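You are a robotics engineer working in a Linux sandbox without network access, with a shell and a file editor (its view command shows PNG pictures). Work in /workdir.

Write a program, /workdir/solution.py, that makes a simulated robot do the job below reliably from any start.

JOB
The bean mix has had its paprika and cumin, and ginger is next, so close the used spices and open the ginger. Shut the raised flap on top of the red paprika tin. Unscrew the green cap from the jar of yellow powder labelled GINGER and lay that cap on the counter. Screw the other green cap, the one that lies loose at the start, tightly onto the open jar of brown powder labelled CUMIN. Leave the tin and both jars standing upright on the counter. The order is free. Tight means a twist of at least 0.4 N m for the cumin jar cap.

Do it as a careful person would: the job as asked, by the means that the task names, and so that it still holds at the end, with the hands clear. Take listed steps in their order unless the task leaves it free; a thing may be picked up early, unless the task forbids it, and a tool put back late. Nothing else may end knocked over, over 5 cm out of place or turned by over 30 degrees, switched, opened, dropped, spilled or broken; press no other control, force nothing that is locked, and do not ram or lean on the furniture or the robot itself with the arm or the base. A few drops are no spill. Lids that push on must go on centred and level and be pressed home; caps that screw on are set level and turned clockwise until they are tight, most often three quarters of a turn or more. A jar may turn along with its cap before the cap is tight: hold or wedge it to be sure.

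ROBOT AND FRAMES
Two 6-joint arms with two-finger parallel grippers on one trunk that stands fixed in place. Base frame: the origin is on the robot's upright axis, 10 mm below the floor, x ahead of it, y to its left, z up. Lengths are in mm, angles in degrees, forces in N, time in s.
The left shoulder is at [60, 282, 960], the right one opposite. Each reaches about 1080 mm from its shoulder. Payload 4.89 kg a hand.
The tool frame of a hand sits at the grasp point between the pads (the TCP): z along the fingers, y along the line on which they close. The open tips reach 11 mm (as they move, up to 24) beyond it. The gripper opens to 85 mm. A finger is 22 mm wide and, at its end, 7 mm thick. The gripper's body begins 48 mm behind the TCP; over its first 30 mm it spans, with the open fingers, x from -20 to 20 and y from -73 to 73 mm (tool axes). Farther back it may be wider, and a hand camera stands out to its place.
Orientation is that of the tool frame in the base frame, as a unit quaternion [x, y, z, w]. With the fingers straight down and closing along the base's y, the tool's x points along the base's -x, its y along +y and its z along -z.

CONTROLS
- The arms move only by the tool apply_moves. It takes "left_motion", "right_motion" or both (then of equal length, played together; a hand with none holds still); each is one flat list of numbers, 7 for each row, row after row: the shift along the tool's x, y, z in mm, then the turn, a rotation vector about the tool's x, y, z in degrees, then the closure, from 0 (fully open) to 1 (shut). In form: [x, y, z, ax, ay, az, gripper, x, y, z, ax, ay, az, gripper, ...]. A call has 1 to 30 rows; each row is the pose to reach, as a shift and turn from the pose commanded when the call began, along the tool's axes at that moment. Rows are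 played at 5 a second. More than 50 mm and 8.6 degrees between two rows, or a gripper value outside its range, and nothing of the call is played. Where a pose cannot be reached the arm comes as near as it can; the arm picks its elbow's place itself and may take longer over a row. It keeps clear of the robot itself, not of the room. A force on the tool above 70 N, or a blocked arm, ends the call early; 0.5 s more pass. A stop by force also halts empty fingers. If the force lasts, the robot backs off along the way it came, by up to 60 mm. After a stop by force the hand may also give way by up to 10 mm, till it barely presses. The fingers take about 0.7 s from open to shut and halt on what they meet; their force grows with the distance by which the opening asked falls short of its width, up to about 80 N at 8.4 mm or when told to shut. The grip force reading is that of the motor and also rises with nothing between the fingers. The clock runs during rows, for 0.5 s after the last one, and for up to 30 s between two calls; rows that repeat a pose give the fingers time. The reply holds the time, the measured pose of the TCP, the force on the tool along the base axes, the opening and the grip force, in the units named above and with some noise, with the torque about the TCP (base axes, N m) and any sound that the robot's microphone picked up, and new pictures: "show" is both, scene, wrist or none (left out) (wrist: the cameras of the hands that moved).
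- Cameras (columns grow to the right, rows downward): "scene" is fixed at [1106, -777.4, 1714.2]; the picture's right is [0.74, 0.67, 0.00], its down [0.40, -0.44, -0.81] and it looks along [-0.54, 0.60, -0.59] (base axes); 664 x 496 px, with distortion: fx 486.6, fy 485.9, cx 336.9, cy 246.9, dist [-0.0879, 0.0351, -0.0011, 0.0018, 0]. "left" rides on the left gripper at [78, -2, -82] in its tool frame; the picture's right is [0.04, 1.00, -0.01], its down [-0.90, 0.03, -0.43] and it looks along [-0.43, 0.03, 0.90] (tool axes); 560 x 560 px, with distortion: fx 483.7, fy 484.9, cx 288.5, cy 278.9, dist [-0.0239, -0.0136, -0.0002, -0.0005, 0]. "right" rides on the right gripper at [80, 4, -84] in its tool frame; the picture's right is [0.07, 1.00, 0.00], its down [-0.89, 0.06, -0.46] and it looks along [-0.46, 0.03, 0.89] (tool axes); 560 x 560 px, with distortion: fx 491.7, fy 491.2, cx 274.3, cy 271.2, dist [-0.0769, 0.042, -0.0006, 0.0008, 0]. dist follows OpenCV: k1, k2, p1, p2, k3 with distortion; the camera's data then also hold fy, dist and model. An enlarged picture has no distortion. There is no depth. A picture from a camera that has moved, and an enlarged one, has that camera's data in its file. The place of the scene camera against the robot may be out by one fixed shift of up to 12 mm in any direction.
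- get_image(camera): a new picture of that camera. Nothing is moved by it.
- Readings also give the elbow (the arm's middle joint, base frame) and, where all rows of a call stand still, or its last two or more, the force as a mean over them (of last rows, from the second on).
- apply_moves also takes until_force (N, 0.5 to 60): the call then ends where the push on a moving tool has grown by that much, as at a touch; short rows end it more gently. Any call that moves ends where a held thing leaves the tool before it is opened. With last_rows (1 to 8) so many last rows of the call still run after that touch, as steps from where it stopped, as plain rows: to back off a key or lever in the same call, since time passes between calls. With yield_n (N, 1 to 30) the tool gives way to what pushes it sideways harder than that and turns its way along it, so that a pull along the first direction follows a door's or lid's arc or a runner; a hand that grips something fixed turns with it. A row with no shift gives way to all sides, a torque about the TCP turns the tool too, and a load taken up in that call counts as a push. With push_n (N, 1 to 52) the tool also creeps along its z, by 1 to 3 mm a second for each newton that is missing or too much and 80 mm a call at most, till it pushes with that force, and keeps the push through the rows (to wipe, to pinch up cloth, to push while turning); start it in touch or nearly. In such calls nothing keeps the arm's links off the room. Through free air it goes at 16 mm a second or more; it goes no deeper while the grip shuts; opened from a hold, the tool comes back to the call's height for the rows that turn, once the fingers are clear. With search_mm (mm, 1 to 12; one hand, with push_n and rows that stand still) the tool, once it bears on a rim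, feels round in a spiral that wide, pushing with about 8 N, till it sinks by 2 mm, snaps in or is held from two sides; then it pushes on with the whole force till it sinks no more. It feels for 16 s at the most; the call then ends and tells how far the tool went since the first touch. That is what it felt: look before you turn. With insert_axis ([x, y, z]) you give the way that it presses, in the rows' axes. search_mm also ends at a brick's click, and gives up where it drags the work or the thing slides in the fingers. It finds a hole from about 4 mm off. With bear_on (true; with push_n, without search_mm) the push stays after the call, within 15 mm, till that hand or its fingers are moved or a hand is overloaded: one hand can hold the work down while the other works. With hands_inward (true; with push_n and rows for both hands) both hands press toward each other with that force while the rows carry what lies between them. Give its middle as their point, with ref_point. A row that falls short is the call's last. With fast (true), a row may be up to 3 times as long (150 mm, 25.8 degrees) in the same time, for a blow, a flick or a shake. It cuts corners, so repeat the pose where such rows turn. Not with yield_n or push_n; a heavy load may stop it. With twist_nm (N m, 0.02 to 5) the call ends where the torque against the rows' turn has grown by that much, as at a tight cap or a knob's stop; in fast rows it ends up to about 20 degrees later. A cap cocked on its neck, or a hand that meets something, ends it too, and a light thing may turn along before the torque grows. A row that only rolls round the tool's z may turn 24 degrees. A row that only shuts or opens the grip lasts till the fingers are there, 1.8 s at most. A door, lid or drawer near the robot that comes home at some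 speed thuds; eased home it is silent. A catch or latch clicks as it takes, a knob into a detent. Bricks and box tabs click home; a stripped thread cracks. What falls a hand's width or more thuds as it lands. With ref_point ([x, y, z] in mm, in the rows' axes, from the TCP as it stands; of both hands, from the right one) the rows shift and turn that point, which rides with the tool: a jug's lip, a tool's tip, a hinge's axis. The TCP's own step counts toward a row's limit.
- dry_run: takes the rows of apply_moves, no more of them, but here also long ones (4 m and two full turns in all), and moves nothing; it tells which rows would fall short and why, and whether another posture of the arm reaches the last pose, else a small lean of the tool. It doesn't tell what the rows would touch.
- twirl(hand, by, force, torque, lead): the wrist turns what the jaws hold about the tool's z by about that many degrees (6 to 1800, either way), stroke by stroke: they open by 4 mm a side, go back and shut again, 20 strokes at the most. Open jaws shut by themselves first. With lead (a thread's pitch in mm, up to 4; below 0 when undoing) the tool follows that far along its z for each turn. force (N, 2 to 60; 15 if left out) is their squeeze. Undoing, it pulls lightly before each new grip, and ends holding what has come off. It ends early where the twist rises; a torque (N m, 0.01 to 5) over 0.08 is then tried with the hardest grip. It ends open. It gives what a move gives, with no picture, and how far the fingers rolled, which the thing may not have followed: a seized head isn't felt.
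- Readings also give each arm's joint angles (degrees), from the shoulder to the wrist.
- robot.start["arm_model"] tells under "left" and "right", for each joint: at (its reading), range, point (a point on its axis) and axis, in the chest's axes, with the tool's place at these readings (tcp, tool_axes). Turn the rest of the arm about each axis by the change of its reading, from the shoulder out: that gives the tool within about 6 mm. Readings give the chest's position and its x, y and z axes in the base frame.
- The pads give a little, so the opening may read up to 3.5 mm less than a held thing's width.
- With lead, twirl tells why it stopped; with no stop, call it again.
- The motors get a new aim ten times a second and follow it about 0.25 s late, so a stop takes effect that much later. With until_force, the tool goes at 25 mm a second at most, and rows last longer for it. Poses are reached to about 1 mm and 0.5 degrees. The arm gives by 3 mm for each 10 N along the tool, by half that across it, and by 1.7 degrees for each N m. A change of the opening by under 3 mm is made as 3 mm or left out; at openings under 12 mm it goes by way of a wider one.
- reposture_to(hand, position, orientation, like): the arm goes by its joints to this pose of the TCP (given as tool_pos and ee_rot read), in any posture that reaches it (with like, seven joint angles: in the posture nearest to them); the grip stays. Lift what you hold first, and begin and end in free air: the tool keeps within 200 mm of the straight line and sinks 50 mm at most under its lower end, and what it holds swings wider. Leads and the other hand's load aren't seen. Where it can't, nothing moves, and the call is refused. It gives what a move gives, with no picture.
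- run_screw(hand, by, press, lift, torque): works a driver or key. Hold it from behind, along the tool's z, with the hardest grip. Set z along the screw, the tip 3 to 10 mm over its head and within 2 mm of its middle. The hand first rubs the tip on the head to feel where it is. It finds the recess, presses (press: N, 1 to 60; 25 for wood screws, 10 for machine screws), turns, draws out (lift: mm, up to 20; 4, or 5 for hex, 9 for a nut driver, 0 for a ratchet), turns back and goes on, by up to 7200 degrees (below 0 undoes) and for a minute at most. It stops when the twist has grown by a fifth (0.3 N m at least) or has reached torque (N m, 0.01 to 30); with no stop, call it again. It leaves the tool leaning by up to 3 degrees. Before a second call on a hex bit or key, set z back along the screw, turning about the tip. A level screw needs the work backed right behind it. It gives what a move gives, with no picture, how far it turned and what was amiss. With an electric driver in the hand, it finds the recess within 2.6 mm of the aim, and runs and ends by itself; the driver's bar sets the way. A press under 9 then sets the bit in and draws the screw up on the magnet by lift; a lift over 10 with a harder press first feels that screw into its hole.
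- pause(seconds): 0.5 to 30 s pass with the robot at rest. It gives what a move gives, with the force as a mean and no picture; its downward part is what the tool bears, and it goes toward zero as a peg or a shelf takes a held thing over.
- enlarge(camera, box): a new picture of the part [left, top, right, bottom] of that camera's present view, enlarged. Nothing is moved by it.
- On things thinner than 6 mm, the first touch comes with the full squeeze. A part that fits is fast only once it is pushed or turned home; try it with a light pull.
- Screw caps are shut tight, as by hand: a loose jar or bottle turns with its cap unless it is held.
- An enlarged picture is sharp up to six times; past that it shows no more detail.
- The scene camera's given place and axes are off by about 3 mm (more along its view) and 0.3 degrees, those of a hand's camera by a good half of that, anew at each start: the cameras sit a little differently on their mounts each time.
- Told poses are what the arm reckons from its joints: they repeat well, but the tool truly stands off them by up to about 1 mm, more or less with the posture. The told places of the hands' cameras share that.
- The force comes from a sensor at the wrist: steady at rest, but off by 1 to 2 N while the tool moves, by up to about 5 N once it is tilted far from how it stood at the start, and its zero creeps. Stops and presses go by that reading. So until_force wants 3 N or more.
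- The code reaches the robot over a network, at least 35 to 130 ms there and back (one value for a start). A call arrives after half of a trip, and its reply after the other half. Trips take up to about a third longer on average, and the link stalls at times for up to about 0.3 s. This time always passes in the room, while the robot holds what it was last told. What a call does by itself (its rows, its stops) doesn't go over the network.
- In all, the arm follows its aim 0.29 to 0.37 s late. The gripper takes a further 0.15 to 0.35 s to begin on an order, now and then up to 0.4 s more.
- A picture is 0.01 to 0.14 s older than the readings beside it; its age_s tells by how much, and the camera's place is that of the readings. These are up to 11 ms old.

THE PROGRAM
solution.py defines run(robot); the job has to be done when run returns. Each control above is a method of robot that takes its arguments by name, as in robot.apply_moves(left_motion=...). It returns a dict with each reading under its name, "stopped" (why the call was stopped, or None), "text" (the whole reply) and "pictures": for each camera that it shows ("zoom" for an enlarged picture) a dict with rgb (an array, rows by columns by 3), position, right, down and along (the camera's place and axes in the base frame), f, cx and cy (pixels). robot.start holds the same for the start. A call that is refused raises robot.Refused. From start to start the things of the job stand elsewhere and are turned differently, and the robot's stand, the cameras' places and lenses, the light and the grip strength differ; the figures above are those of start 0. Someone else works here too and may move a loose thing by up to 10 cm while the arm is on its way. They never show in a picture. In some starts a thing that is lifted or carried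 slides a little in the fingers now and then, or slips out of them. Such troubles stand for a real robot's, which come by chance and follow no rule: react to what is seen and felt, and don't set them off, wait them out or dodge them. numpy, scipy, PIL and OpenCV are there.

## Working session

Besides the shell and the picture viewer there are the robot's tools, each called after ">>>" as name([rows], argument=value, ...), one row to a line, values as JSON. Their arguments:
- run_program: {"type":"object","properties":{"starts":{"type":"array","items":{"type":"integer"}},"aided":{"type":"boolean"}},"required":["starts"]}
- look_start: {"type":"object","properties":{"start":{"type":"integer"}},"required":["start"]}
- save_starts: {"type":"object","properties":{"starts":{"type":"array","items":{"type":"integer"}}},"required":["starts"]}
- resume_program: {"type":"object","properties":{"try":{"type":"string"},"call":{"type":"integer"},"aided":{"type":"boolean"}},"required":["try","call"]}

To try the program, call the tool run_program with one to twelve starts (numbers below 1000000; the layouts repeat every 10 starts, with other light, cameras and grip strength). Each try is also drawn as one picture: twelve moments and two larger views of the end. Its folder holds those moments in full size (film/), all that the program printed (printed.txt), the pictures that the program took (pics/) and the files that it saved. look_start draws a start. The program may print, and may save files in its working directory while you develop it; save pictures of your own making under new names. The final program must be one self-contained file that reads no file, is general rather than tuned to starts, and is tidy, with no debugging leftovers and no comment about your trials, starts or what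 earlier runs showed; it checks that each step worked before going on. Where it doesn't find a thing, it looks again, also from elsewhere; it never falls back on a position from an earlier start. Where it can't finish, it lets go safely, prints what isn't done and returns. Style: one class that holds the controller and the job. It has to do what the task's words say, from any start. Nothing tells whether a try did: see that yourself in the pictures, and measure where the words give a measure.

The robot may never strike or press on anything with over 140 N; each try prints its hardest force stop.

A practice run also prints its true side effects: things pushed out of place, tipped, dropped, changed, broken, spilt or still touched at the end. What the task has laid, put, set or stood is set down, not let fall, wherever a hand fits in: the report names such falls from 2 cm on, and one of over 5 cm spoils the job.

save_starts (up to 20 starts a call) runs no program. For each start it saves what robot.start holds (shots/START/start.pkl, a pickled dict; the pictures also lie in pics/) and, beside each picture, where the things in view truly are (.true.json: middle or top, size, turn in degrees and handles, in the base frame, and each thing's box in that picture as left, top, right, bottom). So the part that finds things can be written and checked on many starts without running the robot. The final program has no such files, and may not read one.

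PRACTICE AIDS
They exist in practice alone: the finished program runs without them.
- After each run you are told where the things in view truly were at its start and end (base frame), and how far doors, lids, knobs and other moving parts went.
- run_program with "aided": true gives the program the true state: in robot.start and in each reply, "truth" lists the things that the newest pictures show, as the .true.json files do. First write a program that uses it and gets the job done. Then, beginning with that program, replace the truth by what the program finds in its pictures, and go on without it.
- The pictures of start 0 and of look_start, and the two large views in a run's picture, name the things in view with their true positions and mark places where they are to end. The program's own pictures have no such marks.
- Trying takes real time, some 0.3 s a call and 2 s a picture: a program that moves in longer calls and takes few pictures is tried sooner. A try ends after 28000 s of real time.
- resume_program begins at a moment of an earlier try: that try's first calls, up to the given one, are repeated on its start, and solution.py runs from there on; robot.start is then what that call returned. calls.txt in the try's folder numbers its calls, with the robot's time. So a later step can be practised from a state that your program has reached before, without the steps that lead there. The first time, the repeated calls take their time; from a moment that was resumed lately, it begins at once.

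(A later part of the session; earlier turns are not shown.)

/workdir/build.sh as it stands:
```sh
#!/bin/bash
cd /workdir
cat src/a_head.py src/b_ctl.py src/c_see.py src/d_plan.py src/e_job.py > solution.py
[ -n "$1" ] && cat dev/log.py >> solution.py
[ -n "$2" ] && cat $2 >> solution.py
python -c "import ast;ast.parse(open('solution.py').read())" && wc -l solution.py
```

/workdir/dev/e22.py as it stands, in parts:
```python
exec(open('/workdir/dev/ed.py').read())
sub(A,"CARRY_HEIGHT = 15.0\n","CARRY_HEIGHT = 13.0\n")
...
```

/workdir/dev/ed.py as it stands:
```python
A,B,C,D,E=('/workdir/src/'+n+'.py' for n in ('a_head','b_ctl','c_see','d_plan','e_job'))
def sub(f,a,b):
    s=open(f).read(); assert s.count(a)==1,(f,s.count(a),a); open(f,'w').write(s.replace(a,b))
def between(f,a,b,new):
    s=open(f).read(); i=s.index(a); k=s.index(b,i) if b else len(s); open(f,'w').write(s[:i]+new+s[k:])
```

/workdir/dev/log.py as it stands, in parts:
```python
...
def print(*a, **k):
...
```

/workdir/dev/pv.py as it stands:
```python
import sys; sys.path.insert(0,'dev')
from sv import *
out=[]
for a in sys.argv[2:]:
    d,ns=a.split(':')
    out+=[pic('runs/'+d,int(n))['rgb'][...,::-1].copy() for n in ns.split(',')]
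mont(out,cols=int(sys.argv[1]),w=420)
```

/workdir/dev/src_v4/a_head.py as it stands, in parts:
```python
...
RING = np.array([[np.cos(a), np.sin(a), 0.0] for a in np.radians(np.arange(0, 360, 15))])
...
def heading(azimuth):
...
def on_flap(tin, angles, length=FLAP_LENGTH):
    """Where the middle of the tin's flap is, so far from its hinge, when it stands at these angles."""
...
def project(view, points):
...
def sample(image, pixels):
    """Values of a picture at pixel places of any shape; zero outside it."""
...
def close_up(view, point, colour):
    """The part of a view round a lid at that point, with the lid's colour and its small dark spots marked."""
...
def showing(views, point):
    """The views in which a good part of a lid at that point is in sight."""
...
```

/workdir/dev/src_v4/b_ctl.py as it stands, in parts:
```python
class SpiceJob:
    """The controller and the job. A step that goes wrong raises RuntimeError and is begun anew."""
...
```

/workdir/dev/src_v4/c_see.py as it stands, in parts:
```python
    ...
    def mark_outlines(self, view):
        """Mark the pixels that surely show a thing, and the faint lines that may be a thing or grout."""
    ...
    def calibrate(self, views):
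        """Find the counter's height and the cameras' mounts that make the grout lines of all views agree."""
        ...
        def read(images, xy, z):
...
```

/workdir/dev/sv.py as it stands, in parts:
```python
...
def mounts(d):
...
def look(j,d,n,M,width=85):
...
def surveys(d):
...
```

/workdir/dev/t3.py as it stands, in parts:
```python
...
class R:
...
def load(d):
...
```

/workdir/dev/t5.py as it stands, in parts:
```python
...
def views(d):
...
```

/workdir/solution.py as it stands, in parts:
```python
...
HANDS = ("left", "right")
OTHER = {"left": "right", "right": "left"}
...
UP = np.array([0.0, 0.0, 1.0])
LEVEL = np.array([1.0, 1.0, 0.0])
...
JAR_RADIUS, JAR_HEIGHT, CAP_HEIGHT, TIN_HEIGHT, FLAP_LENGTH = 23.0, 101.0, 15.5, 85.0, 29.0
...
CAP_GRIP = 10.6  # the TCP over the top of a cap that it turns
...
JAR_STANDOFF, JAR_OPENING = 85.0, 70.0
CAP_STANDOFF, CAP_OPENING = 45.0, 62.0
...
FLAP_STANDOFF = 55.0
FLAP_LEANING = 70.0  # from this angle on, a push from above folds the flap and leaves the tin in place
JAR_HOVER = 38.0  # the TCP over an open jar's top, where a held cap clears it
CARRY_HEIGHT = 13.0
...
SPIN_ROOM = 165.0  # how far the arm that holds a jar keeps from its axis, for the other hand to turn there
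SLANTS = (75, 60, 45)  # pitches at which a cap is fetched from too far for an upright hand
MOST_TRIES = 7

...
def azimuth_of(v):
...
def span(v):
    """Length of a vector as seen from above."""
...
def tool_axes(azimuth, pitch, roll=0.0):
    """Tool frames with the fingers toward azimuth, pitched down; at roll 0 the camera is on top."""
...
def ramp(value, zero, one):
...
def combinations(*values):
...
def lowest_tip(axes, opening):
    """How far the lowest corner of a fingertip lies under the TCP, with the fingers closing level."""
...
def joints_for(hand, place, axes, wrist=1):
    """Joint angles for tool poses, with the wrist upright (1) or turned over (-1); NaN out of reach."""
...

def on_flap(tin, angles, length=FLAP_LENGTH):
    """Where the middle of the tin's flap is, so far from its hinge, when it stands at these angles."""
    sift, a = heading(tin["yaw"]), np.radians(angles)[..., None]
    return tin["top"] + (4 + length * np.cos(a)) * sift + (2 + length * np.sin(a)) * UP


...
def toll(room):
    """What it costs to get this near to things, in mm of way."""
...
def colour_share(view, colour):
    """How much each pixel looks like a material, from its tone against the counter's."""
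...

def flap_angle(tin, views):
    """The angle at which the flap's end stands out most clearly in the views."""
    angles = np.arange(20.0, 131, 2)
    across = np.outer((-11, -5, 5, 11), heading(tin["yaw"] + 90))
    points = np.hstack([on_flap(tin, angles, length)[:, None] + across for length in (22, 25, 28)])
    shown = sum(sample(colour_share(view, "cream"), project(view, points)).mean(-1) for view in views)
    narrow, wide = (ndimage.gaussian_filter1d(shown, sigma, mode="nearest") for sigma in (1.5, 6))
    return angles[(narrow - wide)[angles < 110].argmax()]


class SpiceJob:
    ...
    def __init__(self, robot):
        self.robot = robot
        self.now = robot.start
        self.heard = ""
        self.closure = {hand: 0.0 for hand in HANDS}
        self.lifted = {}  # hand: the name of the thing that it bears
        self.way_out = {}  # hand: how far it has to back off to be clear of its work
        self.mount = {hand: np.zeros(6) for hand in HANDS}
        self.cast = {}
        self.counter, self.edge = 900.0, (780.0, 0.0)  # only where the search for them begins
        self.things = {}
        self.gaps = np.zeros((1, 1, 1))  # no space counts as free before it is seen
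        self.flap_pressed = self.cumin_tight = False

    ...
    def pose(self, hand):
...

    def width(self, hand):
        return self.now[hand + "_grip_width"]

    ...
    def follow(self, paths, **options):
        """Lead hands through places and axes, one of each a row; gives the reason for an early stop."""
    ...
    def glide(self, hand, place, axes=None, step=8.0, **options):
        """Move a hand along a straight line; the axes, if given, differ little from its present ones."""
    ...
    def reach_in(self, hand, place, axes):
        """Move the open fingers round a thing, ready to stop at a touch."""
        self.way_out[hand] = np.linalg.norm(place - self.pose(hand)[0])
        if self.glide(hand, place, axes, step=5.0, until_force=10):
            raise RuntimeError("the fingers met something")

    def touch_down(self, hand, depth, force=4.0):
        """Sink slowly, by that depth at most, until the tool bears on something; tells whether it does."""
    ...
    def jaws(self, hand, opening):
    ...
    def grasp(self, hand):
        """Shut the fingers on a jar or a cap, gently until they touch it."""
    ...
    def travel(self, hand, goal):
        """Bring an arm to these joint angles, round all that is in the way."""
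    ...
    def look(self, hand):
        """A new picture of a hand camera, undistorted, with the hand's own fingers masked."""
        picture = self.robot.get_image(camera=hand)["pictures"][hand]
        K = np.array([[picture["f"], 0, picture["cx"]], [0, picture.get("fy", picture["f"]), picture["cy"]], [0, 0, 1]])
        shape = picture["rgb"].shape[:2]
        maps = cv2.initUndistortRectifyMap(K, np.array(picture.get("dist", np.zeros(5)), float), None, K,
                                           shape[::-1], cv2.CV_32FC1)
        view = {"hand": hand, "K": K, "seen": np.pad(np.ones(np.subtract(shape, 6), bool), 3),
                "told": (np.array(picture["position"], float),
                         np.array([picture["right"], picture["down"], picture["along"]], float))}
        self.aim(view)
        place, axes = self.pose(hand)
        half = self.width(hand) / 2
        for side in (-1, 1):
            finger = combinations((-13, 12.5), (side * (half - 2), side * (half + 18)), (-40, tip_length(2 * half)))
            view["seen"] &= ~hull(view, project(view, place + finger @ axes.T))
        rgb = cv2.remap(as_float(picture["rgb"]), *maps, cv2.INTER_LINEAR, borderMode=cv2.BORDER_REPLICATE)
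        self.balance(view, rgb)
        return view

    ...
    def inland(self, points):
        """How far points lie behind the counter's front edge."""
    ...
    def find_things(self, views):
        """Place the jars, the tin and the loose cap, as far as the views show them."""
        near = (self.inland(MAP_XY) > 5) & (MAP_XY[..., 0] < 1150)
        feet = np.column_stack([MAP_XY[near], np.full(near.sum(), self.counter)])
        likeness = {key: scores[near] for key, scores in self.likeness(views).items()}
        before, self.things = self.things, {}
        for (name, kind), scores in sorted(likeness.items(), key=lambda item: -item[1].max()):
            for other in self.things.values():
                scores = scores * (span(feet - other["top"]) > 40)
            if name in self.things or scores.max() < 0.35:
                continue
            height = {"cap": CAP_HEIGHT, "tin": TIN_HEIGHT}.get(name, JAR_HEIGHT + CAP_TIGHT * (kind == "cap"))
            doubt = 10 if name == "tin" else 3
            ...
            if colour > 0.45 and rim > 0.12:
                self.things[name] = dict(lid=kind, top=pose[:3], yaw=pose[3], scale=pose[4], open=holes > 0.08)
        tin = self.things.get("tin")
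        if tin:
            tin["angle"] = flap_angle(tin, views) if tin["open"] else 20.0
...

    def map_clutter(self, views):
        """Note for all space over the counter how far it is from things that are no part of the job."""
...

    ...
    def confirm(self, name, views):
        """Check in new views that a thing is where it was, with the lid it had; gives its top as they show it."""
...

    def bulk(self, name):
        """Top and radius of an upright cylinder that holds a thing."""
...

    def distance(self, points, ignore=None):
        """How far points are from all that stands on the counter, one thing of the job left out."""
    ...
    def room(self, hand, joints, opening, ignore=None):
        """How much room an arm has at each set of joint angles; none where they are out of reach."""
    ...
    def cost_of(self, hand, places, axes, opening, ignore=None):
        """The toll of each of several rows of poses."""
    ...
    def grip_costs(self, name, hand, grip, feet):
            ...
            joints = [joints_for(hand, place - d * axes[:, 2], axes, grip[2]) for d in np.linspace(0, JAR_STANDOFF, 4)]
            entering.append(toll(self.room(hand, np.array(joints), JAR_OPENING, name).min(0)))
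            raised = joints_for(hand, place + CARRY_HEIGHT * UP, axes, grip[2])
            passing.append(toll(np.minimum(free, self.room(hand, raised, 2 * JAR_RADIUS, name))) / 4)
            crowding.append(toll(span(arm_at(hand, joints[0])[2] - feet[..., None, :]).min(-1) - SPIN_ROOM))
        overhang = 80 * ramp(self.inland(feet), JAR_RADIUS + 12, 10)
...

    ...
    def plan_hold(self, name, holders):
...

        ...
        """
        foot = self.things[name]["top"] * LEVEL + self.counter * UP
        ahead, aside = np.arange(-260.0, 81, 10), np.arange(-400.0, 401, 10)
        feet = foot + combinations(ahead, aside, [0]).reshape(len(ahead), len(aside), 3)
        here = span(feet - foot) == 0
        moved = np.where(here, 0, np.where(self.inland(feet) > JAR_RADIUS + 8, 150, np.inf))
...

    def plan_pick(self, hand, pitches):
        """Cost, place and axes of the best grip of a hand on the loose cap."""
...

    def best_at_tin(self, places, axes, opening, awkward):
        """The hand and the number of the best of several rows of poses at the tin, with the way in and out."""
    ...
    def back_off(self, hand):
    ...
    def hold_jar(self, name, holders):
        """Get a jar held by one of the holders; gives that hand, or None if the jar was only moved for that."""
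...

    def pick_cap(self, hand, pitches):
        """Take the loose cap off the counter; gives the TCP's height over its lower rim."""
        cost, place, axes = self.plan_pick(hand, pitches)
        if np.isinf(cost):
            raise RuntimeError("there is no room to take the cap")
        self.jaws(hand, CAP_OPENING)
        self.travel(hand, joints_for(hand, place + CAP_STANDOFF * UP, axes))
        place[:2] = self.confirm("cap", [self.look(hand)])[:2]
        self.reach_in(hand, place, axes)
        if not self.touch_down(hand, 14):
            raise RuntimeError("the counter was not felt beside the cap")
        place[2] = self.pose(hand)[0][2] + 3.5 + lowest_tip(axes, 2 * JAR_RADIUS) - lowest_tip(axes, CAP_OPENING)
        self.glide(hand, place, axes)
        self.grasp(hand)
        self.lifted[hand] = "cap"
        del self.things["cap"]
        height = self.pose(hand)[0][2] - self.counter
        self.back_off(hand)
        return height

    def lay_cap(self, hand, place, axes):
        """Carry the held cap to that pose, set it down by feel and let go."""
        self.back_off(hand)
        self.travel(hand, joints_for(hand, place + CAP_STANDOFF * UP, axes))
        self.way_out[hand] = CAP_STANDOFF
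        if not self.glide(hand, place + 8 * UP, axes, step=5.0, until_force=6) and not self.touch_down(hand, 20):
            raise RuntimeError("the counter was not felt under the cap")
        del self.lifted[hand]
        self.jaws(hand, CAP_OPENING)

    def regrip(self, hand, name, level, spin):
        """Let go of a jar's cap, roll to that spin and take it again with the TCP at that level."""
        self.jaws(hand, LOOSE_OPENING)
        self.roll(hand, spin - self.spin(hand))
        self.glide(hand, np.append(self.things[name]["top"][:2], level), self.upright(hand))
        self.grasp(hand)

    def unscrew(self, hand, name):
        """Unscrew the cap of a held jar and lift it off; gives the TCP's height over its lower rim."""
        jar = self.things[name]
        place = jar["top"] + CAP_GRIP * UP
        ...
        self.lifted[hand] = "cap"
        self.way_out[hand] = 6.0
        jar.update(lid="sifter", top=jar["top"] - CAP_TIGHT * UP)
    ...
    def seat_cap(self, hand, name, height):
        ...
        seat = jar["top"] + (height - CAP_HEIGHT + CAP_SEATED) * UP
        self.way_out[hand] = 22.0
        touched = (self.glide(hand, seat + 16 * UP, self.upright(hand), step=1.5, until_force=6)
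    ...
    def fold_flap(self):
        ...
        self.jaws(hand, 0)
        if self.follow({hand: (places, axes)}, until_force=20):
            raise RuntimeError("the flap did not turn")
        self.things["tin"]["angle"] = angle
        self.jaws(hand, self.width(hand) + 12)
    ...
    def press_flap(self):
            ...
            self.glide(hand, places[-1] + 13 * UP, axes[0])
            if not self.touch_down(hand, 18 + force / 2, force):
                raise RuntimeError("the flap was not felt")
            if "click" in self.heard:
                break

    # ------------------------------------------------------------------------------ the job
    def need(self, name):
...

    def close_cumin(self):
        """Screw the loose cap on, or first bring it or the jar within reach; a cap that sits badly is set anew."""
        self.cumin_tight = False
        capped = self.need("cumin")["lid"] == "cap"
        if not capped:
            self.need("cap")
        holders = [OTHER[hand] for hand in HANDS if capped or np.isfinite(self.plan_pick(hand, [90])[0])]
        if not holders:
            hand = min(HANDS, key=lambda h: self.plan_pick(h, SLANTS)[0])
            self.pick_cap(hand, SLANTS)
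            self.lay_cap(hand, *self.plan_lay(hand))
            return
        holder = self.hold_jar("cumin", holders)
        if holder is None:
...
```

```bash
cd /workdir && cat > dev/t20.py <<'EOF'
import sys; sys.path.insert(0,'dev')
from sv import *
np.set_printoptions(precision=2,suppress=True,linewidth=200)
rad=np.array([0,6,11,14,16,18,19,20,21,22])
res=[]
for d in sys.argv[2:]:
    M=mounts(d);V=pickle.load(open(d+'/views.pkl','rb'))
    S=surveys(d)
    if not d.startswith('runs/018'): S=[S[1],S[-1]]
    elif d[-2:] in('13','18'): S=S[5:10]
    else: S=S[5:6]
    for f,ns in S:
        j=SpiceJob(R());m=pickle.load(open(f,'rb'));j.counter,j.edge=m['counter'],m['edge']
        Vs=[look(j,d,n,M) for n in ns]
        for v in Vs:j.mark_outlines(v)
        j.calibrate(Vs)
        c=m['things']['cap'];pts=c['top']+c['scale']*rad[:,None,None]*RING
        use=[v for v in Vs if sample(v['seen'],project(v,pts[-1])).min()>0.9]
        P=np.array([sample(v['tone'][...,0],project(v,pts)).mean(-1) for v in use])
        res.append((f,P,[v['axes'][2,2] for v in use]))
        p=P.mean(0);print(f[5:-4],len(use),p-p[3],flush=True)
pickle.dump(res,open(sys.argv[1],'wb'))
EOF
(python dev/t20.py dev/rim_a.pkl runs/018_* runs/015_start{35,36,38,40,43,44} > dev/rim_a.txt 2>&1 & python dev/t20.py dev/rim_b.pkl runs/016_* > dev/rim_b.txt 2>&1; wait); cat dev/rim_a.txt dev/rim_b.txt | sed 's/ 0\./ ./g; s/-0\./-./g; s/  */ /g'
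```

```text
018_start10/map274 9 [-.01 . -. . . .01 .01 .02 .06 .15]
018_start11/map307 11 [-.01 -. -. . . .01 .02 .04 .1 .21]
018_start12/map311 12 [ .05 .02 . . -. . .02 .05 .11 .2 ]
018_start13/map311 10 [ .32 .29 .13 . -.07 -.09 -. .22 .52 .78]
018_start13/map388 11 [ .27 .21 .09 . -.05 -.02 .09 .31 .58 .82]
018_start13/map465 10 [ .15 .13 .06 . -.03 . .12 .35 .64 .89]
018_start13/map542 11 [ .25 .17 .07 . -.04 -.01 .11 .36 .64 .9 ]
018_start13/map620 11 [ .21 .19 .09 . -.05 -.03 .08 .32 .61 .86]
018_start14/map288 10 [ .01 . . . -. -. . .02 .07 .19]
018_start15/map309 9 [-. -. -. . . . .01 .03 .09 .22]
018_start16/map313 10 [-. . -. . . . .01 .02 .08 .19]
018_start18/map285 11 [-. -.04 -.02 . .01 .01 .03 .05 .1 .19]
018_start18/map356 10 [ .36 .27 .1 . -.07 -.05 .06 .28 .54 .77]
018_start18/map439 11 [ .17 .15 .06 . -.03 .02 .14 .36 .63 .89]
018_start18/map517 11 [ .14 .17 .08 . -.03 .02 .13 .34 .61 .86]
018_start18/map594 11 [ .16 .13 .06 . -.05 . .14 .37 .64 .9 ]
015_start35/map080 10 [-. -. -. . . . .01 .03 .09 .21]
015_start35/map257 9 [-.01 -. -. . . .01 .01 .04 .09 .19]
015_start36/map088 9 [ .01 -.01 -. . . . .01 .03 .09 .21]
015_start36/map261 11 [-. -. -. . -. . .01 .04 .09 .18]
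015_start38/map089 10 [ .06 .04 .02 . -. -. .01 .03 .07 .16]
015_start38/map255 10 [-. .01 . . . . .01 .03 .08 .17]
015_start40/map089 9 [-.02 -.01 . . -. . .01 .03 .07 .18]
015_start40/map308 9 [0.01 .01 . . . . .01 .02 .05 .13]
015_start43/map089 10 [0. .01 .01 . . .01 .03 .05 .1 .18]
015_start43/map267 7 [ .01 . . . -. . . .02 .06 .15]
015_start44/map087 9 [-.05 -. -. . -. . . .01 .05 .14]
015_start44/map265 7 [-. . -. . . . .01 .02 .07 .2 ]
016_start35/map089 10 [-. -. . . . . .01 .04 .1 .23]
016_start35/map266 9 [-. -.01 -. . . .01 .01 .03 .09 .18]
016_start39/map088 11 [-. -. . . . .01 .02 .04 .09 .2 ]
016_start39/map275 8 [-. -. -. . . . . .02 .06 .16]
016_start49/map087 9 [ . . -. . . .01 .01 .03 .09 .22]
016_start49/map258 8 [-. -.01 -. . -. -. . .02 .06 .18]
016_start50/map088 9 [-.01 -. -. . -. . . .02 .07 .18]
016_start50/map310 7 [-.01 -. . . . . . .02 .07 .17]
016_start51/map089 11 [ .01 -.01 -. . . . .01 .03 .09 .21]
016_start51/map256 6 [0.01 .01 . . . .01 .01 .02 .08 .21]
016_start52/map089 9 [-. . -. . . -. . .02 .06 .17]
016_start52/map263 9 [-.01 -. . . . . .01 .02 .07 .17]
016_start53/map089 10 [ . . -. . . .01 .02 .05 .11 .23]
016_start53/map269 8 [ . -. -. . -. . .01 .03 .08 .19]
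016_start54/map087 8 [ .02 -.01 -.01 . -. -.01 -.01 -. .04 .12]
016_start54/map273 9 [ .01 -. . . .01 .02 .04 .06 .12 .22]
016_start55/map081 9 [ . -. -. . . .01 .02 .04 .08 .17]
016_start55/map339 10 [ .01 . . . -. . .01 .03 .07 .16]
016_start56/map089 8 [-.01 -. -. . . . .01 .03 .09 .2 ]
016_start56/map262 8 [-.01 . -. . -. . .01 .03 .08 .17]
016_start57/map089 8 [-. . . . . .01 .02 .05 .11 .21]
016_start57/map310 7 [-. .01 . . -. . .01 .04 .09 .21]
016_start58/map089 9 [-.02 . .01 . -. . .01 .03 .07 .16]
016_start58/map257 7 [-. . . . . . .01 .04 .09 .19]
```

```bash
cd /workdir && python - <<'EOF'
import pickle,glob,numpy as np
for f in sorted(glob.glob('runs/018_start18/map*.pkl'))[:3]+sorted(glob.glob('runs/018_start11/map*.pkl'))[:2]: print(f,pickle.load(open(f,'rb'))['things']['tin'])
T={0:101.7,1:91.6,2:83.8,3:98.6,4:102.5,5:70,6:96.3,7:78.2,8:99.4,9:72.3}
print([int(pickle.load(open(sorted(glob.glob(d+'/map*.pkl'))[0],'rb'))['things']['tin']['angle']-T[int(d[-1])]) for d in sorted(glob.glob('runs/01[568]_*'))])
r=pickle.load(open('dev/rim_a.pkl','rb'))+pickle.load(open('dev/rim_b.pkl','rb'))
print(sorted(round(float(np.median(P[:,1]-2*P[:,4]+(P[:,7]+P[:,8])/2)),2) for f,P,_ in r)[-14:])
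EOF
python dev/pv.py 4 018_start18:36,44,86,134
```

```text
runs/018_start18/map032.pkl {'lid': 'tin', 'top': array([ 918.07069906, -237.91575941,  982.14128582]), 'yaw': np.float64(116.6442581817889), 'scale': np.float64(0.983732466600965), 'open': np.True_, 'angle': np.float64(100.0)}
runs/018_start18/map082.pkl {'lid': 'tin', 'top': array([ 918.41908714, -239.33256271,  981.26211522]), 'yaw': np.float64(117.92610664296889), 'scale': np.float64(0.9972206581988053), 'open': np.False_, 'angle': 20.0}
runs/018_start18/map130.pkl {'lid': 'tin', 'top': array([ 932.15048453, -262.4607583 ,  982.49488679]), 'yaw': np.float64(121.67597356743136), 'scale': np.float64(0.9786757757721012), 'open': np.False_, 'angle': 20.0}
runs/018_start11/map033.pkl {'lid': 'tin', 'top': array([ 859.64722147, -268.9558748 ,  978.4963259 ]), 'yaw': np.float64(505.26723735274953), 'scale': np.float64(0.9808270349449426), 'open': np.True_, 'angle': np.float64(96.0)}
runs/018_start11/map077.pkl {'lid': 'tin', 'top': array([ 860.40551934, -267.82469189,  977.95838143]), 'yaw': np.float64(145.42279226901456), 'scale': np.float64(0.9855558628515206), 'open': np.True_, 'angle': np.float64(96.0)}
[2, 0, 0, 0, 1, 2, 1, 1, 2, 1, 1, 2, 2, 1, 1, 2, 2, 2, 3, 1, 0, 1, 1, 0, 2, 4, -1, 1, 0, 2, 0, 0]
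[0.06, 0.06, 0.06, 0.06, 0.07, 0.71, 0.72, 0.72, 0.74, 0.75, 0.75, 0.77, 0.77, 0.81]
```

View /workdir/dev/z.png

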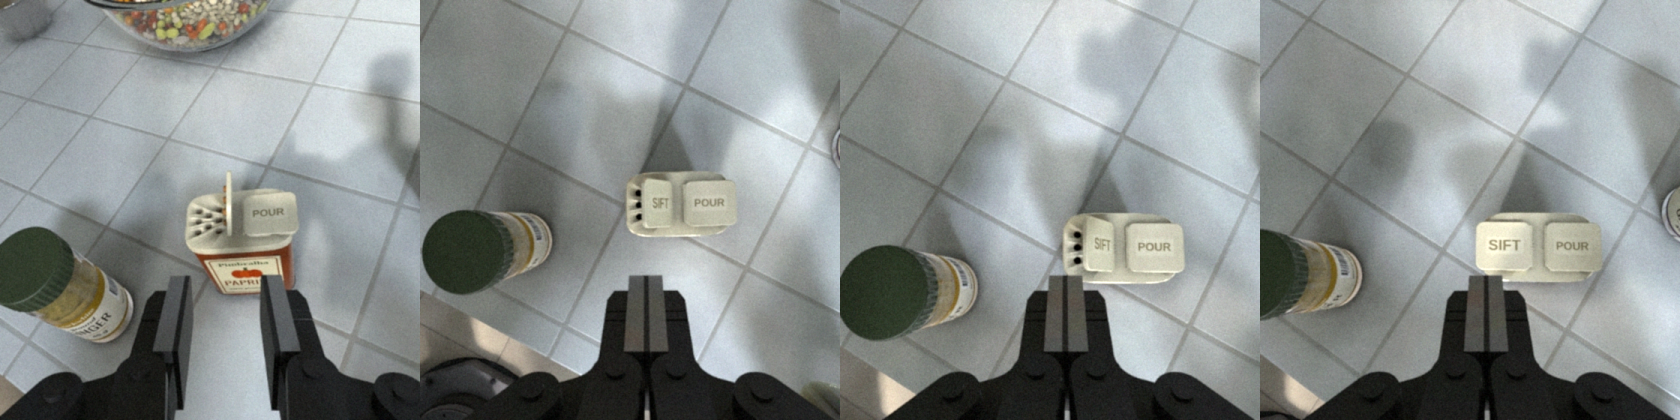

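```bash
cd /workdir && cat > dev/t21.py <<'EOF'
import sys; sys.path.insert(0,'dev')
from sv import *
res=[]
for d in sys.argv[2:]:
    M=mounts(d);S=surveys(d)
    for f,ns in S[:3 if d.endswith('018_start18') else 2]:
        j=SpiceJob(R());m=pickle.load(open(f,'rb'));j.counter,j.edge=m['counter'],m['edge']
        Vs=[look(j,d,n,M) for n in ns]
        for v in Vs:j.mark_outlines(v)
        j.calibrate(Vs)
        t=m['things']['tin']
        res.append((f,t,[close_up(v,t['top'],'cream') for v in showing(Vs,t['top'])]))
pickle.dump(res,open(sys.argv[1],'wb'))
EOF
(python dev/t21.py dev/flap_a.pkl runs/018_start18 runs/015_start{35,36,38,39,40,43,44,45,1052,7351} & python dev/t21.py dev/flap_b.pkl runs/016_* ; wait); cat > dev/t22.py <<'EOF'
import pickle
exec(open('/workdir/src/a_head.py').read())
def prof(tin,views,yaw):
    tin={**tin,'yaw':yaw}
    angles = np.arange(-20.0, 131, 2)
    across = np.outer((-11, -5, 5, 11), heading(tin["yaw"] + 90))
    points = np.hstack([on_flap(tin, angles, length)[:, None] + across for length in (22, 25, 28)])
    C=np.array([sample(v['colour'], project(v, points)) for v in views]); S=np.array([sample(v['seen'], project(v, points)) for v in views])
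    shown=C.mean(-1).sum(0)/S.mean(-1).sum(0)
    narrow, wide = (ndimage.gaussian_filter1d(shown, sigma, mode="nearest") for sigma in (1.5, 6))
    ok=(angles>=24)&(angles<110); k=np.where(ok,narrow-wide,-9).argmax()
    return '%3d pk %.3f sh %.2f'%(angles[k],(narrow-wide)[k],narrow[k]),shown
for f,t,V in sorted(pickle.load(open('dev/flap_a.pkl','rb'))+pickle.load(open('dev/flap_b.pkl','rb')),key=lambda r:r[1]['angle']):
    a,s=prof(t,V,t['yaw'])
    print(f[5:-4].ljust(21),len(V),int(t['angle']),'|',a,'|',prof(t,V,t['yaw']+180)[0],'|',' '.join('%2d'%(99*x) for x in s[20:66:5]))
EOF
python dev/t22.py
```

```text
018_start18/map082    10 20 |  58 pk 0.145 sh 0.92 |  82 pk -0.000 sh 0.53 | 78 61 57 68 92 74 61 56 56 57
018_start18/map130    7 20 |  92 pk -0.001 sh 0.58 |  72 pk 0.002 sh 0.56 | 81 74 68 63 59 57 55 56 57 58
015_start35/map080    9 20 |  38 pk 0.005 sh 0.72 |  48 pk 0.007 sh 0.37 | 80 75 70 63 57 53 49 47 45 46
015_start36/map088    9 20 |  78 pk 0.003 sh 0.48 |  52 pk 0.003 sh 0.63 | 51 45 42 41 41 43 48 50 53 56
015_start38/map089    10 20 | 108 pk 0.002 sh 0.49 |  60 pk 0.015 sh 0.49 | 81 74 67 60 54 51 48 46 46 48
015_start39/map088    8 20 |  46 pk 0.006 sh 0.73 |  74 pk 0.003 sh 0.56 | 84 78 75 70 65 60 58 58 59 60
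015_start40/map089    8 20 |  98 pk 0.011 sh 0.56 |  98 pk 0.008 sh 0.57 | 50 45 45 46 45 46 47 51 56 57
015_start43/map089    7 20 |  88 pk 0.007 sh 0.56 |  30 pk 0.003 sh 0.81 | 46 43 42 42 43 45 50 55 59 63
015_start44/map087    6 20 |  48 pk 0.007 sh 0.64 |  54 pk 0.008 sh 0.60 | 73 67 64 62 57 55 54 53 53 55
015_start45/map088    9 20 |  48 pk 0.010 sh 0.71 |  48 pk 0.006 sh 0.37 | 85 80 75 69 60 55 53 49 46 45
015_start1052/map088  8 20 |  36 pk 0.008 sh 0.85 |  92 pk 0.008 sh 0.64 | 88 85 81 76 74 72 70 67 66 65
015_start7351/map089  9 20 |  80 pk 0.020 sh 0.75 | 108 pk 0.018 sh 0.71 | 91 87 84 80 78 76 74 66 62 57
016_start35/map089    9 20 |  60 pk 0.002 sh 0.59 |  48 pk 0.005 sh 0.37 | 79 75 69 63 58 52 48 46 46 46
016_start39/map088    8 20 |  46 pk 0.005 sh 0.74 |  78 pk 0.003 sh 0.56 | 84 79 76 71 66 61 58 57 58 59
016_start49/map087    8 20 | 108 pk 0.014 sh 0.63 |  90 pk 0.016 sh 0.61 | 88 83 79 72 65 60 56 58 59 63
016_start50/map088    8 20 |  96 pk 0.004 sh 0.53 |  24 pk 0.007 sh 0.85 | 50 46 45 44 42 44 47 49 52 55
016_start51/map089    8 20 |  32 pk 0.013 sh 0.92 | 108 pk 0.016 sh 0.74 | 95 92 85 80 78 78 74 71 67 62
016_start52/map089    9 20 |  26 pk 0.016 sh 0.91 | 108 pk 0.010 sh 0.71 | 91 87 80 74 72 71 69 67 66 62
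016_start53/map089    8 20 |  86 pk 0.006 sh 0.58 |  34 pk 0.000 sh 0.81 | 43 41 42 44 46 50 54 59 62 64
016_start54/map087    8 20 |  80 pk 0.001 sh 0.52 |  48 pk 0.010 sh 0.60 | 69 63 60 55 52 51 52 51 51 53
016_start55/map081    9 20 |  32 pk 0.004 sh 0.79 |  46 pk 0.006 sh 0.34 | 82 79 73 66 61 57 53 50 48 47
016_start56/map089    9 20 |  46 pk -0.001 sh 0.44 |  48 pk 0.004 sh 0.61 | 55 49 44 42 38 38 40 43 46 50
016_start57/map089    8 20 |  46 pk 0.008 sh 0.79 | 102 pk 0.012 sh 0.54 | 92 83 81 75 69 64 56 54 50 48
016_start58/map089    8 20 |  76 pk -0.002 sh 0.55 | 108 pk 0.002 sh 0.55 | 82 73 67 62 58 55 53 51 50 48
015_start35/map032    10 70 |  70 pk 0.191 sh 0.88 |  70 pk 0.009 sh 0.44 | 70 62 44 45 55 90 64 53 50 47
016_start55/map033    9 70 |  70 pk 0.147 sh 0.86 |  64 pk 0.005 sh 0.45 | 75 70 60 51 59 89 69 60 57 56
015_start45/map033    9 72 |  72 pk 0.189 sh 0.92 |  92 pk 0.009 sh 0.56 | 78 72 57 51 48 94 73 61 58 55
016_start35/map033    10 72 |  72 pk 0.181 sh 0.88 |  70 pk 0.005 sh 0.44 | 71 63 48 42 56 90 67 53 48 48
015_start39/map033    9 74 |  74 pk 0.162 sh 0.93 |  62 pk 0.011 sh 0.60 | 73 68 63 55 58 91 83 66 64 58
016_start39/map033    9 74 |  74 pk 0.154 sh 0.94 |  60 pk 0.012 sh 0.61 | 75 72 66 60 63 90 85 65 64 58
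016_start49/map033    8 74 |  74 pk 0.179 sh 0.90 |  60 pk 0.017 sh 0.60 | 70 66 63 57 49 83 77 65 63 57
016_start57/map033    8 80 |  80 pk 0.216 sh 0.92 | 108 pk 0.054 sh 0.75 | 89 83 65 51 42 55 95 67 52 48
015_start1052/map032  7 86 |  86 pk 0.195 sh 0.94 | 108 pk 0.179 sh 0.92 | 79 76 75 66 49 41 75 93 66 62
016_start52/map033    9 86 |  86 pk 0.183 sh 0.96 | 108 pk 0.168 sh 0.96 | 77 79 79 73 59 50 76 94 75 62
015_start7351/map033  9 94 |  94 pk 0.158 sh 0.96 | 102 pk 0.182 sh 0.97 | 80 81 81 76 61 57 68 90 89 62
016_start51/map033    9 94 |  94 pk 0.183 sh 0.95 | 104 pk 0.212 sh 0.97 | 84 82 81 68 54 43 54 86 89 68
015_start36/map033    10 96 |  96 pk 0.174 sh 0.88 | 102 pk 0.162 sh 0.88 | 41 39 35 34 31 35 36 68 89 71
016_start56/map033    9 98 |  98 pk 0.177 sh 0.83 | 102 pk 0.160 sh 0.82 | 33 34 30 31 26 30 32 57 83 63
018_start18/map032    9 100 | 100 pk 0.217 sh 0.92 |  98 pk 0.238 sh 0.92 | 67 60 48 43 39 38 42 56 95 65
015_start38/map033    10 100 | 100 pk 0.209 sh 0.79 |  98 pk 0.219 sh 0.79 | 73 67 62 53 41 45 36 45 82 46
015_start43/map033    8 100 | 100 pk 0.223 sh 0.89 |  98 pk 0.188 sh 0.88 | 30 31 31 31 27 22 22 36 92 74
016_start58/map033    8 100 | 100 pk 0.195 sh 0.91 |  98 pk 0.229 sh 0.92 | 76 69 61 54 44 40 43 60 93 64
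016_start53/map033    8 102 | 102 pk 0.200 sh 0.92 |  96 pk 0.175 sh 0.90 | 26 27 31 34 35 30 32 42 93 78
015_start40/map033    7 104 | 104 pk 0.203 sh 0.86 |  94 pk 0.181 sh 0.84 | 24 26 31 33 30 31 29 35 82 75
015_start44/map033    8 104 | 104 pk 0.225 sh 0.90 |  94 pk 0.240 sh 0.89 | 68 67 65 56 49 48 40 43 76 68
016_start50/map033    10 104 | 104 pk 0.208 sh 0.83 |  94 pk 0.171 sh 0.79 | 29 27 30 26 29 28 27 30 72 72
016_start54/map033    8 104 | 104 pk 0.228 sh 0.88 |  96 pk 0.229 sh 0.85 | 63 61 61 55 48 44 39 40 80 63
```

```bash
cd /workdir && python - <<'EOF'
import glob,re,collections,numpy as np
D=collections.defaultdict(list)
for f in glob.glob('runs/01[56]_*/log.txt'):
    for m in re.finditer(r'fit \S*?(\w+)/confirm (\w+) .*shift \[([^\]]*)\].*ev \[([^\]]*)\]',open(f).read()):
        D[m.group(1),m.group(2)].append([np.linalg.norm(np.array(m.group(3).split(),float)),*map(float,m.group(4).split(','))])
for k,v in D.items():
    v=np.array(v); print(k,len(v),'shift',np.sort(v[:,0])[-3:].round(1),'col',np.sort(v[:,1])[:3],'rim',np.sort(v[:,2])[:3])
EOF
cat > dev/e23.py <<'EOF'
exec(open('/workdir/dev/ed.py').read())
sub(A,"SLANTS = (75, 60, 45)  # pitches at which a cap is fetched from too far for an upright hand\n",
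"SLANTS = (90, 75, 60, 45)  # pitches at which a loose cap can be fetched\nTIPPING = np.linspace(45, 135, 5)  # pitches that a hand goes through to give a cap a quarter turn\n")
sub(A,'''def on_flap(tin''','''def cap_grip_pose(feet, azimuth, pitch):
    """The tool's place and axes when it holds a cap that lies at the feet."""
    axes = tool_axes(azimuth, pitch)
    return feet - CAP_GRIP * axes[..., 2] * LEVEL + (3 + lowest_tip(axes, 2 * JAR_RADIUS))[..., None] * UP, axes


def on_flap(tin''')
between(A,"def flap_angle(",None,'''def find_flap(tin, views):
    """How clearly a raised flap's end stands out in the views, and at which angle."""
    angles = np.arange(0.0, 131, 2)
    across = np.outer((-11, -5, 5, 11), heading(tin["yaw"] + 90))
    points = np.hstack([on_flap(tin, angles, length)[:, None] + across for length in (22, 25, 28)])
    shown = sum(sample(colour_share(view, "cream"), project(view, points)).mean(-1) for view in views)
    seen = sum(sample(view["seen"], project(view, points)).mean(-1) for view in views)
    narrow, wide = (ndimage.gaussian_filter1d(shown / (seen + 0.01), sigma, mode="nearest") for sigma in (1.5, 6))
    return max((clarity, angle) for clarity, angle in zip(narrow - wide, angles) if FLAP_DOWN < angle < 110)


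def upturned(cap, views):
    """Whether a cap lies open side up: a dark ring then parts its rim from its floor."""
    rings = cap["top"] + cap["scale"] * np.multiply.outer((6, 16, 20.5), RING)
    darkness = [sample(view["tone"][..., 0], project(view, rings)).mean(-1) @ [1, -2, 1]
                for view in views if sample(view["seen"], project(view, rings)).all()]
    return bool(darkness) and np.median(darkness) > 0.35


''')
sub(A,"FLAP_LEANING = 70.0","FLAP_DOWN = 20.0  # under this angle the flap looks shut\nFLAP_LEANING = 70.0")
between(C,'''        tin = self.things.get("tin")
        if tin:''',"    def map_clutter",'''        if "cap" in self.things:
            self.things["cap"]["open"] = upturned(self.things["cap"], views)
        if "tin" in self.things:
            self.place_flap(views, before.get("tin", self.things["tin"])["yaw"])

    def place_flap(self, views, last_yaw):
        """Note how the tin's flap stands. With the holes covered, only a raised flap tells the tin's ends apart."""
        tin = self.things["tin"]
        yaws = [tin["yaw"]] if tin["open"] else [tin["yaw"], tin["yaw"] + 180]
        (clarity, angle), yaw = max((find_flap({**tin, "yaw": yaw}, views), yaw) for yaw in yaws)
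        if tin["open"] or clarity > 0.07:
            tin.update(open=True, angle=angle, yaw=yaw)
        else:
            tin.update(angle=FLAP_DOWN, yaw=yaw + 180 * round((last_yaw - yaw) / 180))

''')
sub(D,'''            entering.append(toll(self.room(hand, np.array(joints), JAR_OPENING, name).min(0)))
            raised = joints_for(hand, place + CARRY_HEIGHT * UP, axes, grip[2])
''','''            raised = joints_for(hand, place + CARRY_HEIGHT * UP, axes, grip[2])
            entering.append(toll(self.room(hand, np.array([*joints, raised]), JAR_OPENING, name).min(0)))
''')
between(D,"    def plan_pick(","    def best_at_tin(",'''    def cap_costs(self, hand, feet, azimuth, pitch):
        """What it costs a hand to take or lay a cap at the feet, with these azimuths and pitches."""
        places, axes = cap_grip_pose(feet, azimuth, pitch)
        ways = places[..., None, :] + np.linspace(0, CAP_STANDOFF, 4)[:, None] * UP
        return self.cost_of(hand, ways, axes[..., None, :, :], CAP_OPENING, "cap")

    def plan_pick(self, hand, pitches):
        """Cost, azimuth and pitch of the best grip of a hand on the loose cap."""
        azimuth, pitch = combinations(np.arange(0.0, 360, 10), pitches).T
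        rolls = joints_for(hand, *cap_grip_pose(self.foot("cap"), azimuth, pitch))[:, 5]
        costs = self.cap_costs(hand, self.foot("cap"), azimuth, pitch)
        costs += 2 * (90 - pitch) + np.abs(np.nan_to_num(rolls)) / 10
        return min(zip(costs, azimuth, pitch))

    def plan_lay(self, hand, pitches=()):
        """A free spot nearby for a cap, and an azimuth at which the hand has room there, also at these pitches."""
        place, axes = self.pose(hand)
        spots = combinations(place[0] + np.arange(-250, 151, 16), place[1] + np.arange(-320, 321, 16), [self.counter])
        handy = [joints_for(h, spots + 100 * UP, tool_axes(0.0, 90.0, 180.0))[:, 0] for h in HANDS]
        spots = spots[(self.inland(spots) > JAR_RADIUS + 10) & np.isfinite(handy).any(0)]
        turns = np.arange(-160, 181, 20)
        azimuths = azimuth_of(axes[:, 1]) + 90 + turns
        costs = np.max([self.cap_costs(hand, spots[:, None], azimuths, p) for p in (self.pitch(hand), *pitches)], 0)
        costs += np.abs(turns) / 10 + (toll(self.distance(spots + 4 * UP) - JAR_RADIUS - 10) + span(spots - place) / 4
                                       + 60 * ramp(self.inland(spots), 70, 30))[:, None]
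        if not np.isfinite(costs).any():
            raise RuntimeError("there is no free spot for the cap")
        spot, turn = np.unravel_index(costs.argmin(), costs.shape)
        return spots[spot], azimuths[turn]

''')
sub(D,'''    def bulk(self, name):''','''    def foot(self, name):
        return self.things[name]["top"] * LEVEL + self.counter * UP

    def bulk(self, name):''')
sub(D,'''        foot = self.things[name]["top"] * LEVEL + self.counter * UP
''','')
sub(D,"feet = foot + combinations(","feet = self.foot(name) + combinations(")
sub(D,"here = span(feet - foot) == 0","here = span(feet - self.foot(name)) == 0")
sub(B,'''    def width(self, hand):''','''    def pitch(self, hand):
        """How far the fingers point down, as in tool_axes at roll 0."""
        rise = self.pose(hand)[1][2]
        return np.degrees(np.arctan2(-rise[2], rise[0]))

    def width(self, hand):''')
between(E,"    def pick_cap(","    def regrip(",'''    def pick_cap(self, hand, pitches):
        """Take the loose cap off the counter; gives the TCP's height over its lower rim."""
        cost, azimuth, pitch = self.plan_pick(hand, pitches)
        if np.isinf(cost):
            raise RuntimeError("there is no room to take the cap")
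        place, axes = cap_grip_pose(self.foot("cap"), azimuth, pitch)
        self.jaws(hand, CAP_OPENING)
        self.travel(hand, joints_for(hand, place + CAP_STANDOFF * UP, axes))
        place += (self.confirm("cap", [self.look(hand)]) - self.foot("cap")) * LEVEL
        self.reach_in(hand, place, axes)
        if not self.touch_down(hand, 14):
            raise RuntimeError("the counter was not felt beside the cap")
        place[2] = self.pose(hand)[0][2] + 3.5 + lowest_tip(axes, 2 * JAR_RADIUS) - lowest_tip(axes, CAP_OPENING)
        self.glide(hand, place, axes)
        self.grasp(hand)
        self.lifted[hand] = "cap"
        del self.things["cap"]
        height = self.pose(hand)[0][2] - self.counter
        self.back_off(hand)
        return height

    def lay_cap(self, hand, spot, azimuth, tilt=0.0):
        """Carry the held cap to a spot, tilt it by that much, set it down by feel and let go."""
        place, axes = cap_grip_pose(spot, azimuth, self.pitch(hand) + tilt)
        self.back_off(hand)
        self.travel(hand, joints_for(hand, place + CAP_STANDOFF * UP, axes))
        self.way_out[hand] = CAP_STANDOFF * UP
        if not self.glide(hand, place + 8 * UP, axes, step=5.0, until_force=6) and not self.touch_down(hand, 20):
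            raise RuntimeError("the counter was not felt under the cap")
        del self.lifted[hand]
        self.jaws(hand, CAP_OPENING)

    def fetch_cap(self):
        """Lay the loose cap where an upright hand gets at it, with its open side down."""
        turn_over = self.things["cap"]["open"]
        hand = min(HANDS, key=lambda h: self.plan_pick(h, SLANTS))
        self.pick_cap(hand, SLANTS)
        spot, azimuth = self.plan_lay(hand, TIPPING if turn_over else ())
        self.lay_cap(hand, spot, azimuth)
        if turn_over:
            before, after = cap_grip_pose(np.zeros(3), azimuth, [self.pitch(hand), TIPPING[0]])[0]
            self.tip_cap(hand, spot, azimuth, after - before)
            self.tip_cap(hand, spot, azimuth, (CAP_HEIGHT - 2 * after[2]) * heading(azimuth))

    def tip_cap(self, hand, spot, azimuth, shift):
        """Shift the open hand and lean it back, take the cap between its fingers and set it down a quarter turn on."""
        place, pitches = self.pose(hand)[0], np.linspace(self.pitch(hand), TIPPING[0], 20)
        if self.follow({hand: (np.linspace(place, place + shift, 20), tool_axes(azimuth, pitches))}, until_force=15):
            raise RuntimeError("the fingers met something")
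        self.grasp(hand)
        self.lifted[hand] = "cap"
        self.lay_cap(hand, spot, azimuth, 90.0)

''')
# the way out is a vector now
sub(B,"# hand: how far it has to back off to be clear of its work","# hand: the shift that takes it clear of its work")
sub(B,"self.way_out[hand] = np.linalg.norm(place - self.pose(hand)[0])","self.way_out[hand] = self.pose(hand)[0] - place")
sub(E,'''            place, axes = self.pose(hand)
            self.glide(hand, place - self.way_out.pop(hand) * axes[:, 2])
''','''            self.glide(hand, self.pose(hand)[0] + self.way_out.pop(hand))
''')
sub(E,"self.way_out[hand] = 6.0","self.way_out[hand] = 6 * UP")
sub(E,"self.way_out[hand] = 22.0","self.way_out[hand] = 22 * UP")
sub(E,'''        if self.follow({hand: (places, axes)}, until_force=20):
            raise RuntimeError("the flap did not turn")
''','''        stopped = self.follow({hand: (places, axes)}, until_force=20)
        self.way_out[hand] = -FLAP_STANDOFF * self.pose(hand)[1][:, 2]
        if stopped:
            raise RuntimeError("the flap did not turn")
''')
sub(E,'''            if not self.touch_down(hand, 18 + force / 2, force):
                raise RuntimeError("the flap was not felt")
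            if "click" in self.heard:
                break
''','''            felt = self.touch_down(hand, 18 + force / 2, force)
            if "click" in self.heard:
                break
            if not felt:
                raise RuntimeError("the flap was not felt")
''')
between(E,"    def close_cumin(","        holder = self.hold_jar(\"cumin\"",'''    def close_cumin(self):
        """Screw the loose cap on, or first bring it or the jar within reach; a cap that sits badly is set anew."""
        self.cumin_tight = False
        capped, holders = self.need("cumin")["lid"] == "cap", HANDS
        if not capped:
            cap = self.need("cap")
            holders = [OTHER[hand] for hand in HANDS if np.isfinite(self.plan_pick(hand, [90])[0])]
            if cap["open"] or not holders:
                self.fetch_cap()
                return
''')
EOF
python dev/e23.py && ./build.sh && awk 'length>120 {print FILENAME": "FNR": "length}' solution.py; cp dev/sol_v4.py solution.py
```

```text
('fold_flap', 'tin') 22 shift [2.4 2.5 2.8] col [0.78 0.79 0.79] rim [0.28 0.29 0.3 ]
('press_flap', 'tin') 24 shift [3.2 3.3 3.5] col [0.73 0.73 0.76] rim [0.31 0.32 0.33]
('hold_jar', 'sifter') 59 shift [4.5 8.2 9.9] col [0.85 0.87 0.88] rim [0.26 0.28 0.28]
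('sight', 'sifter') 26 shift [2.3 2.5 3.8] col [0.63 0.71 0.72] rim [0.36 0.37 0.38]
('pick_cap', 'cap') 26 shift [3.8 3.8 4.2] col [0.84 0.85 0.89] rim [0.4  0.51 0.55]
('close_cumin', 'cap') 24 shift [3.  3.2 3.9] col [0.44 0.77 0.89] rim [0.3  0.54 0.65]
('hold_jar', 'cap') 48 shift [2.8 3.6 5.2] col [0.46 0.46 0.47] rim [0.33 0.34 0.35]
('sight', 'cap') 24 shift [1.6 1.6 1.6] col [0.66 0.66 0.77] rim [0.37 0.41 0.47]
1322 solution.py
```

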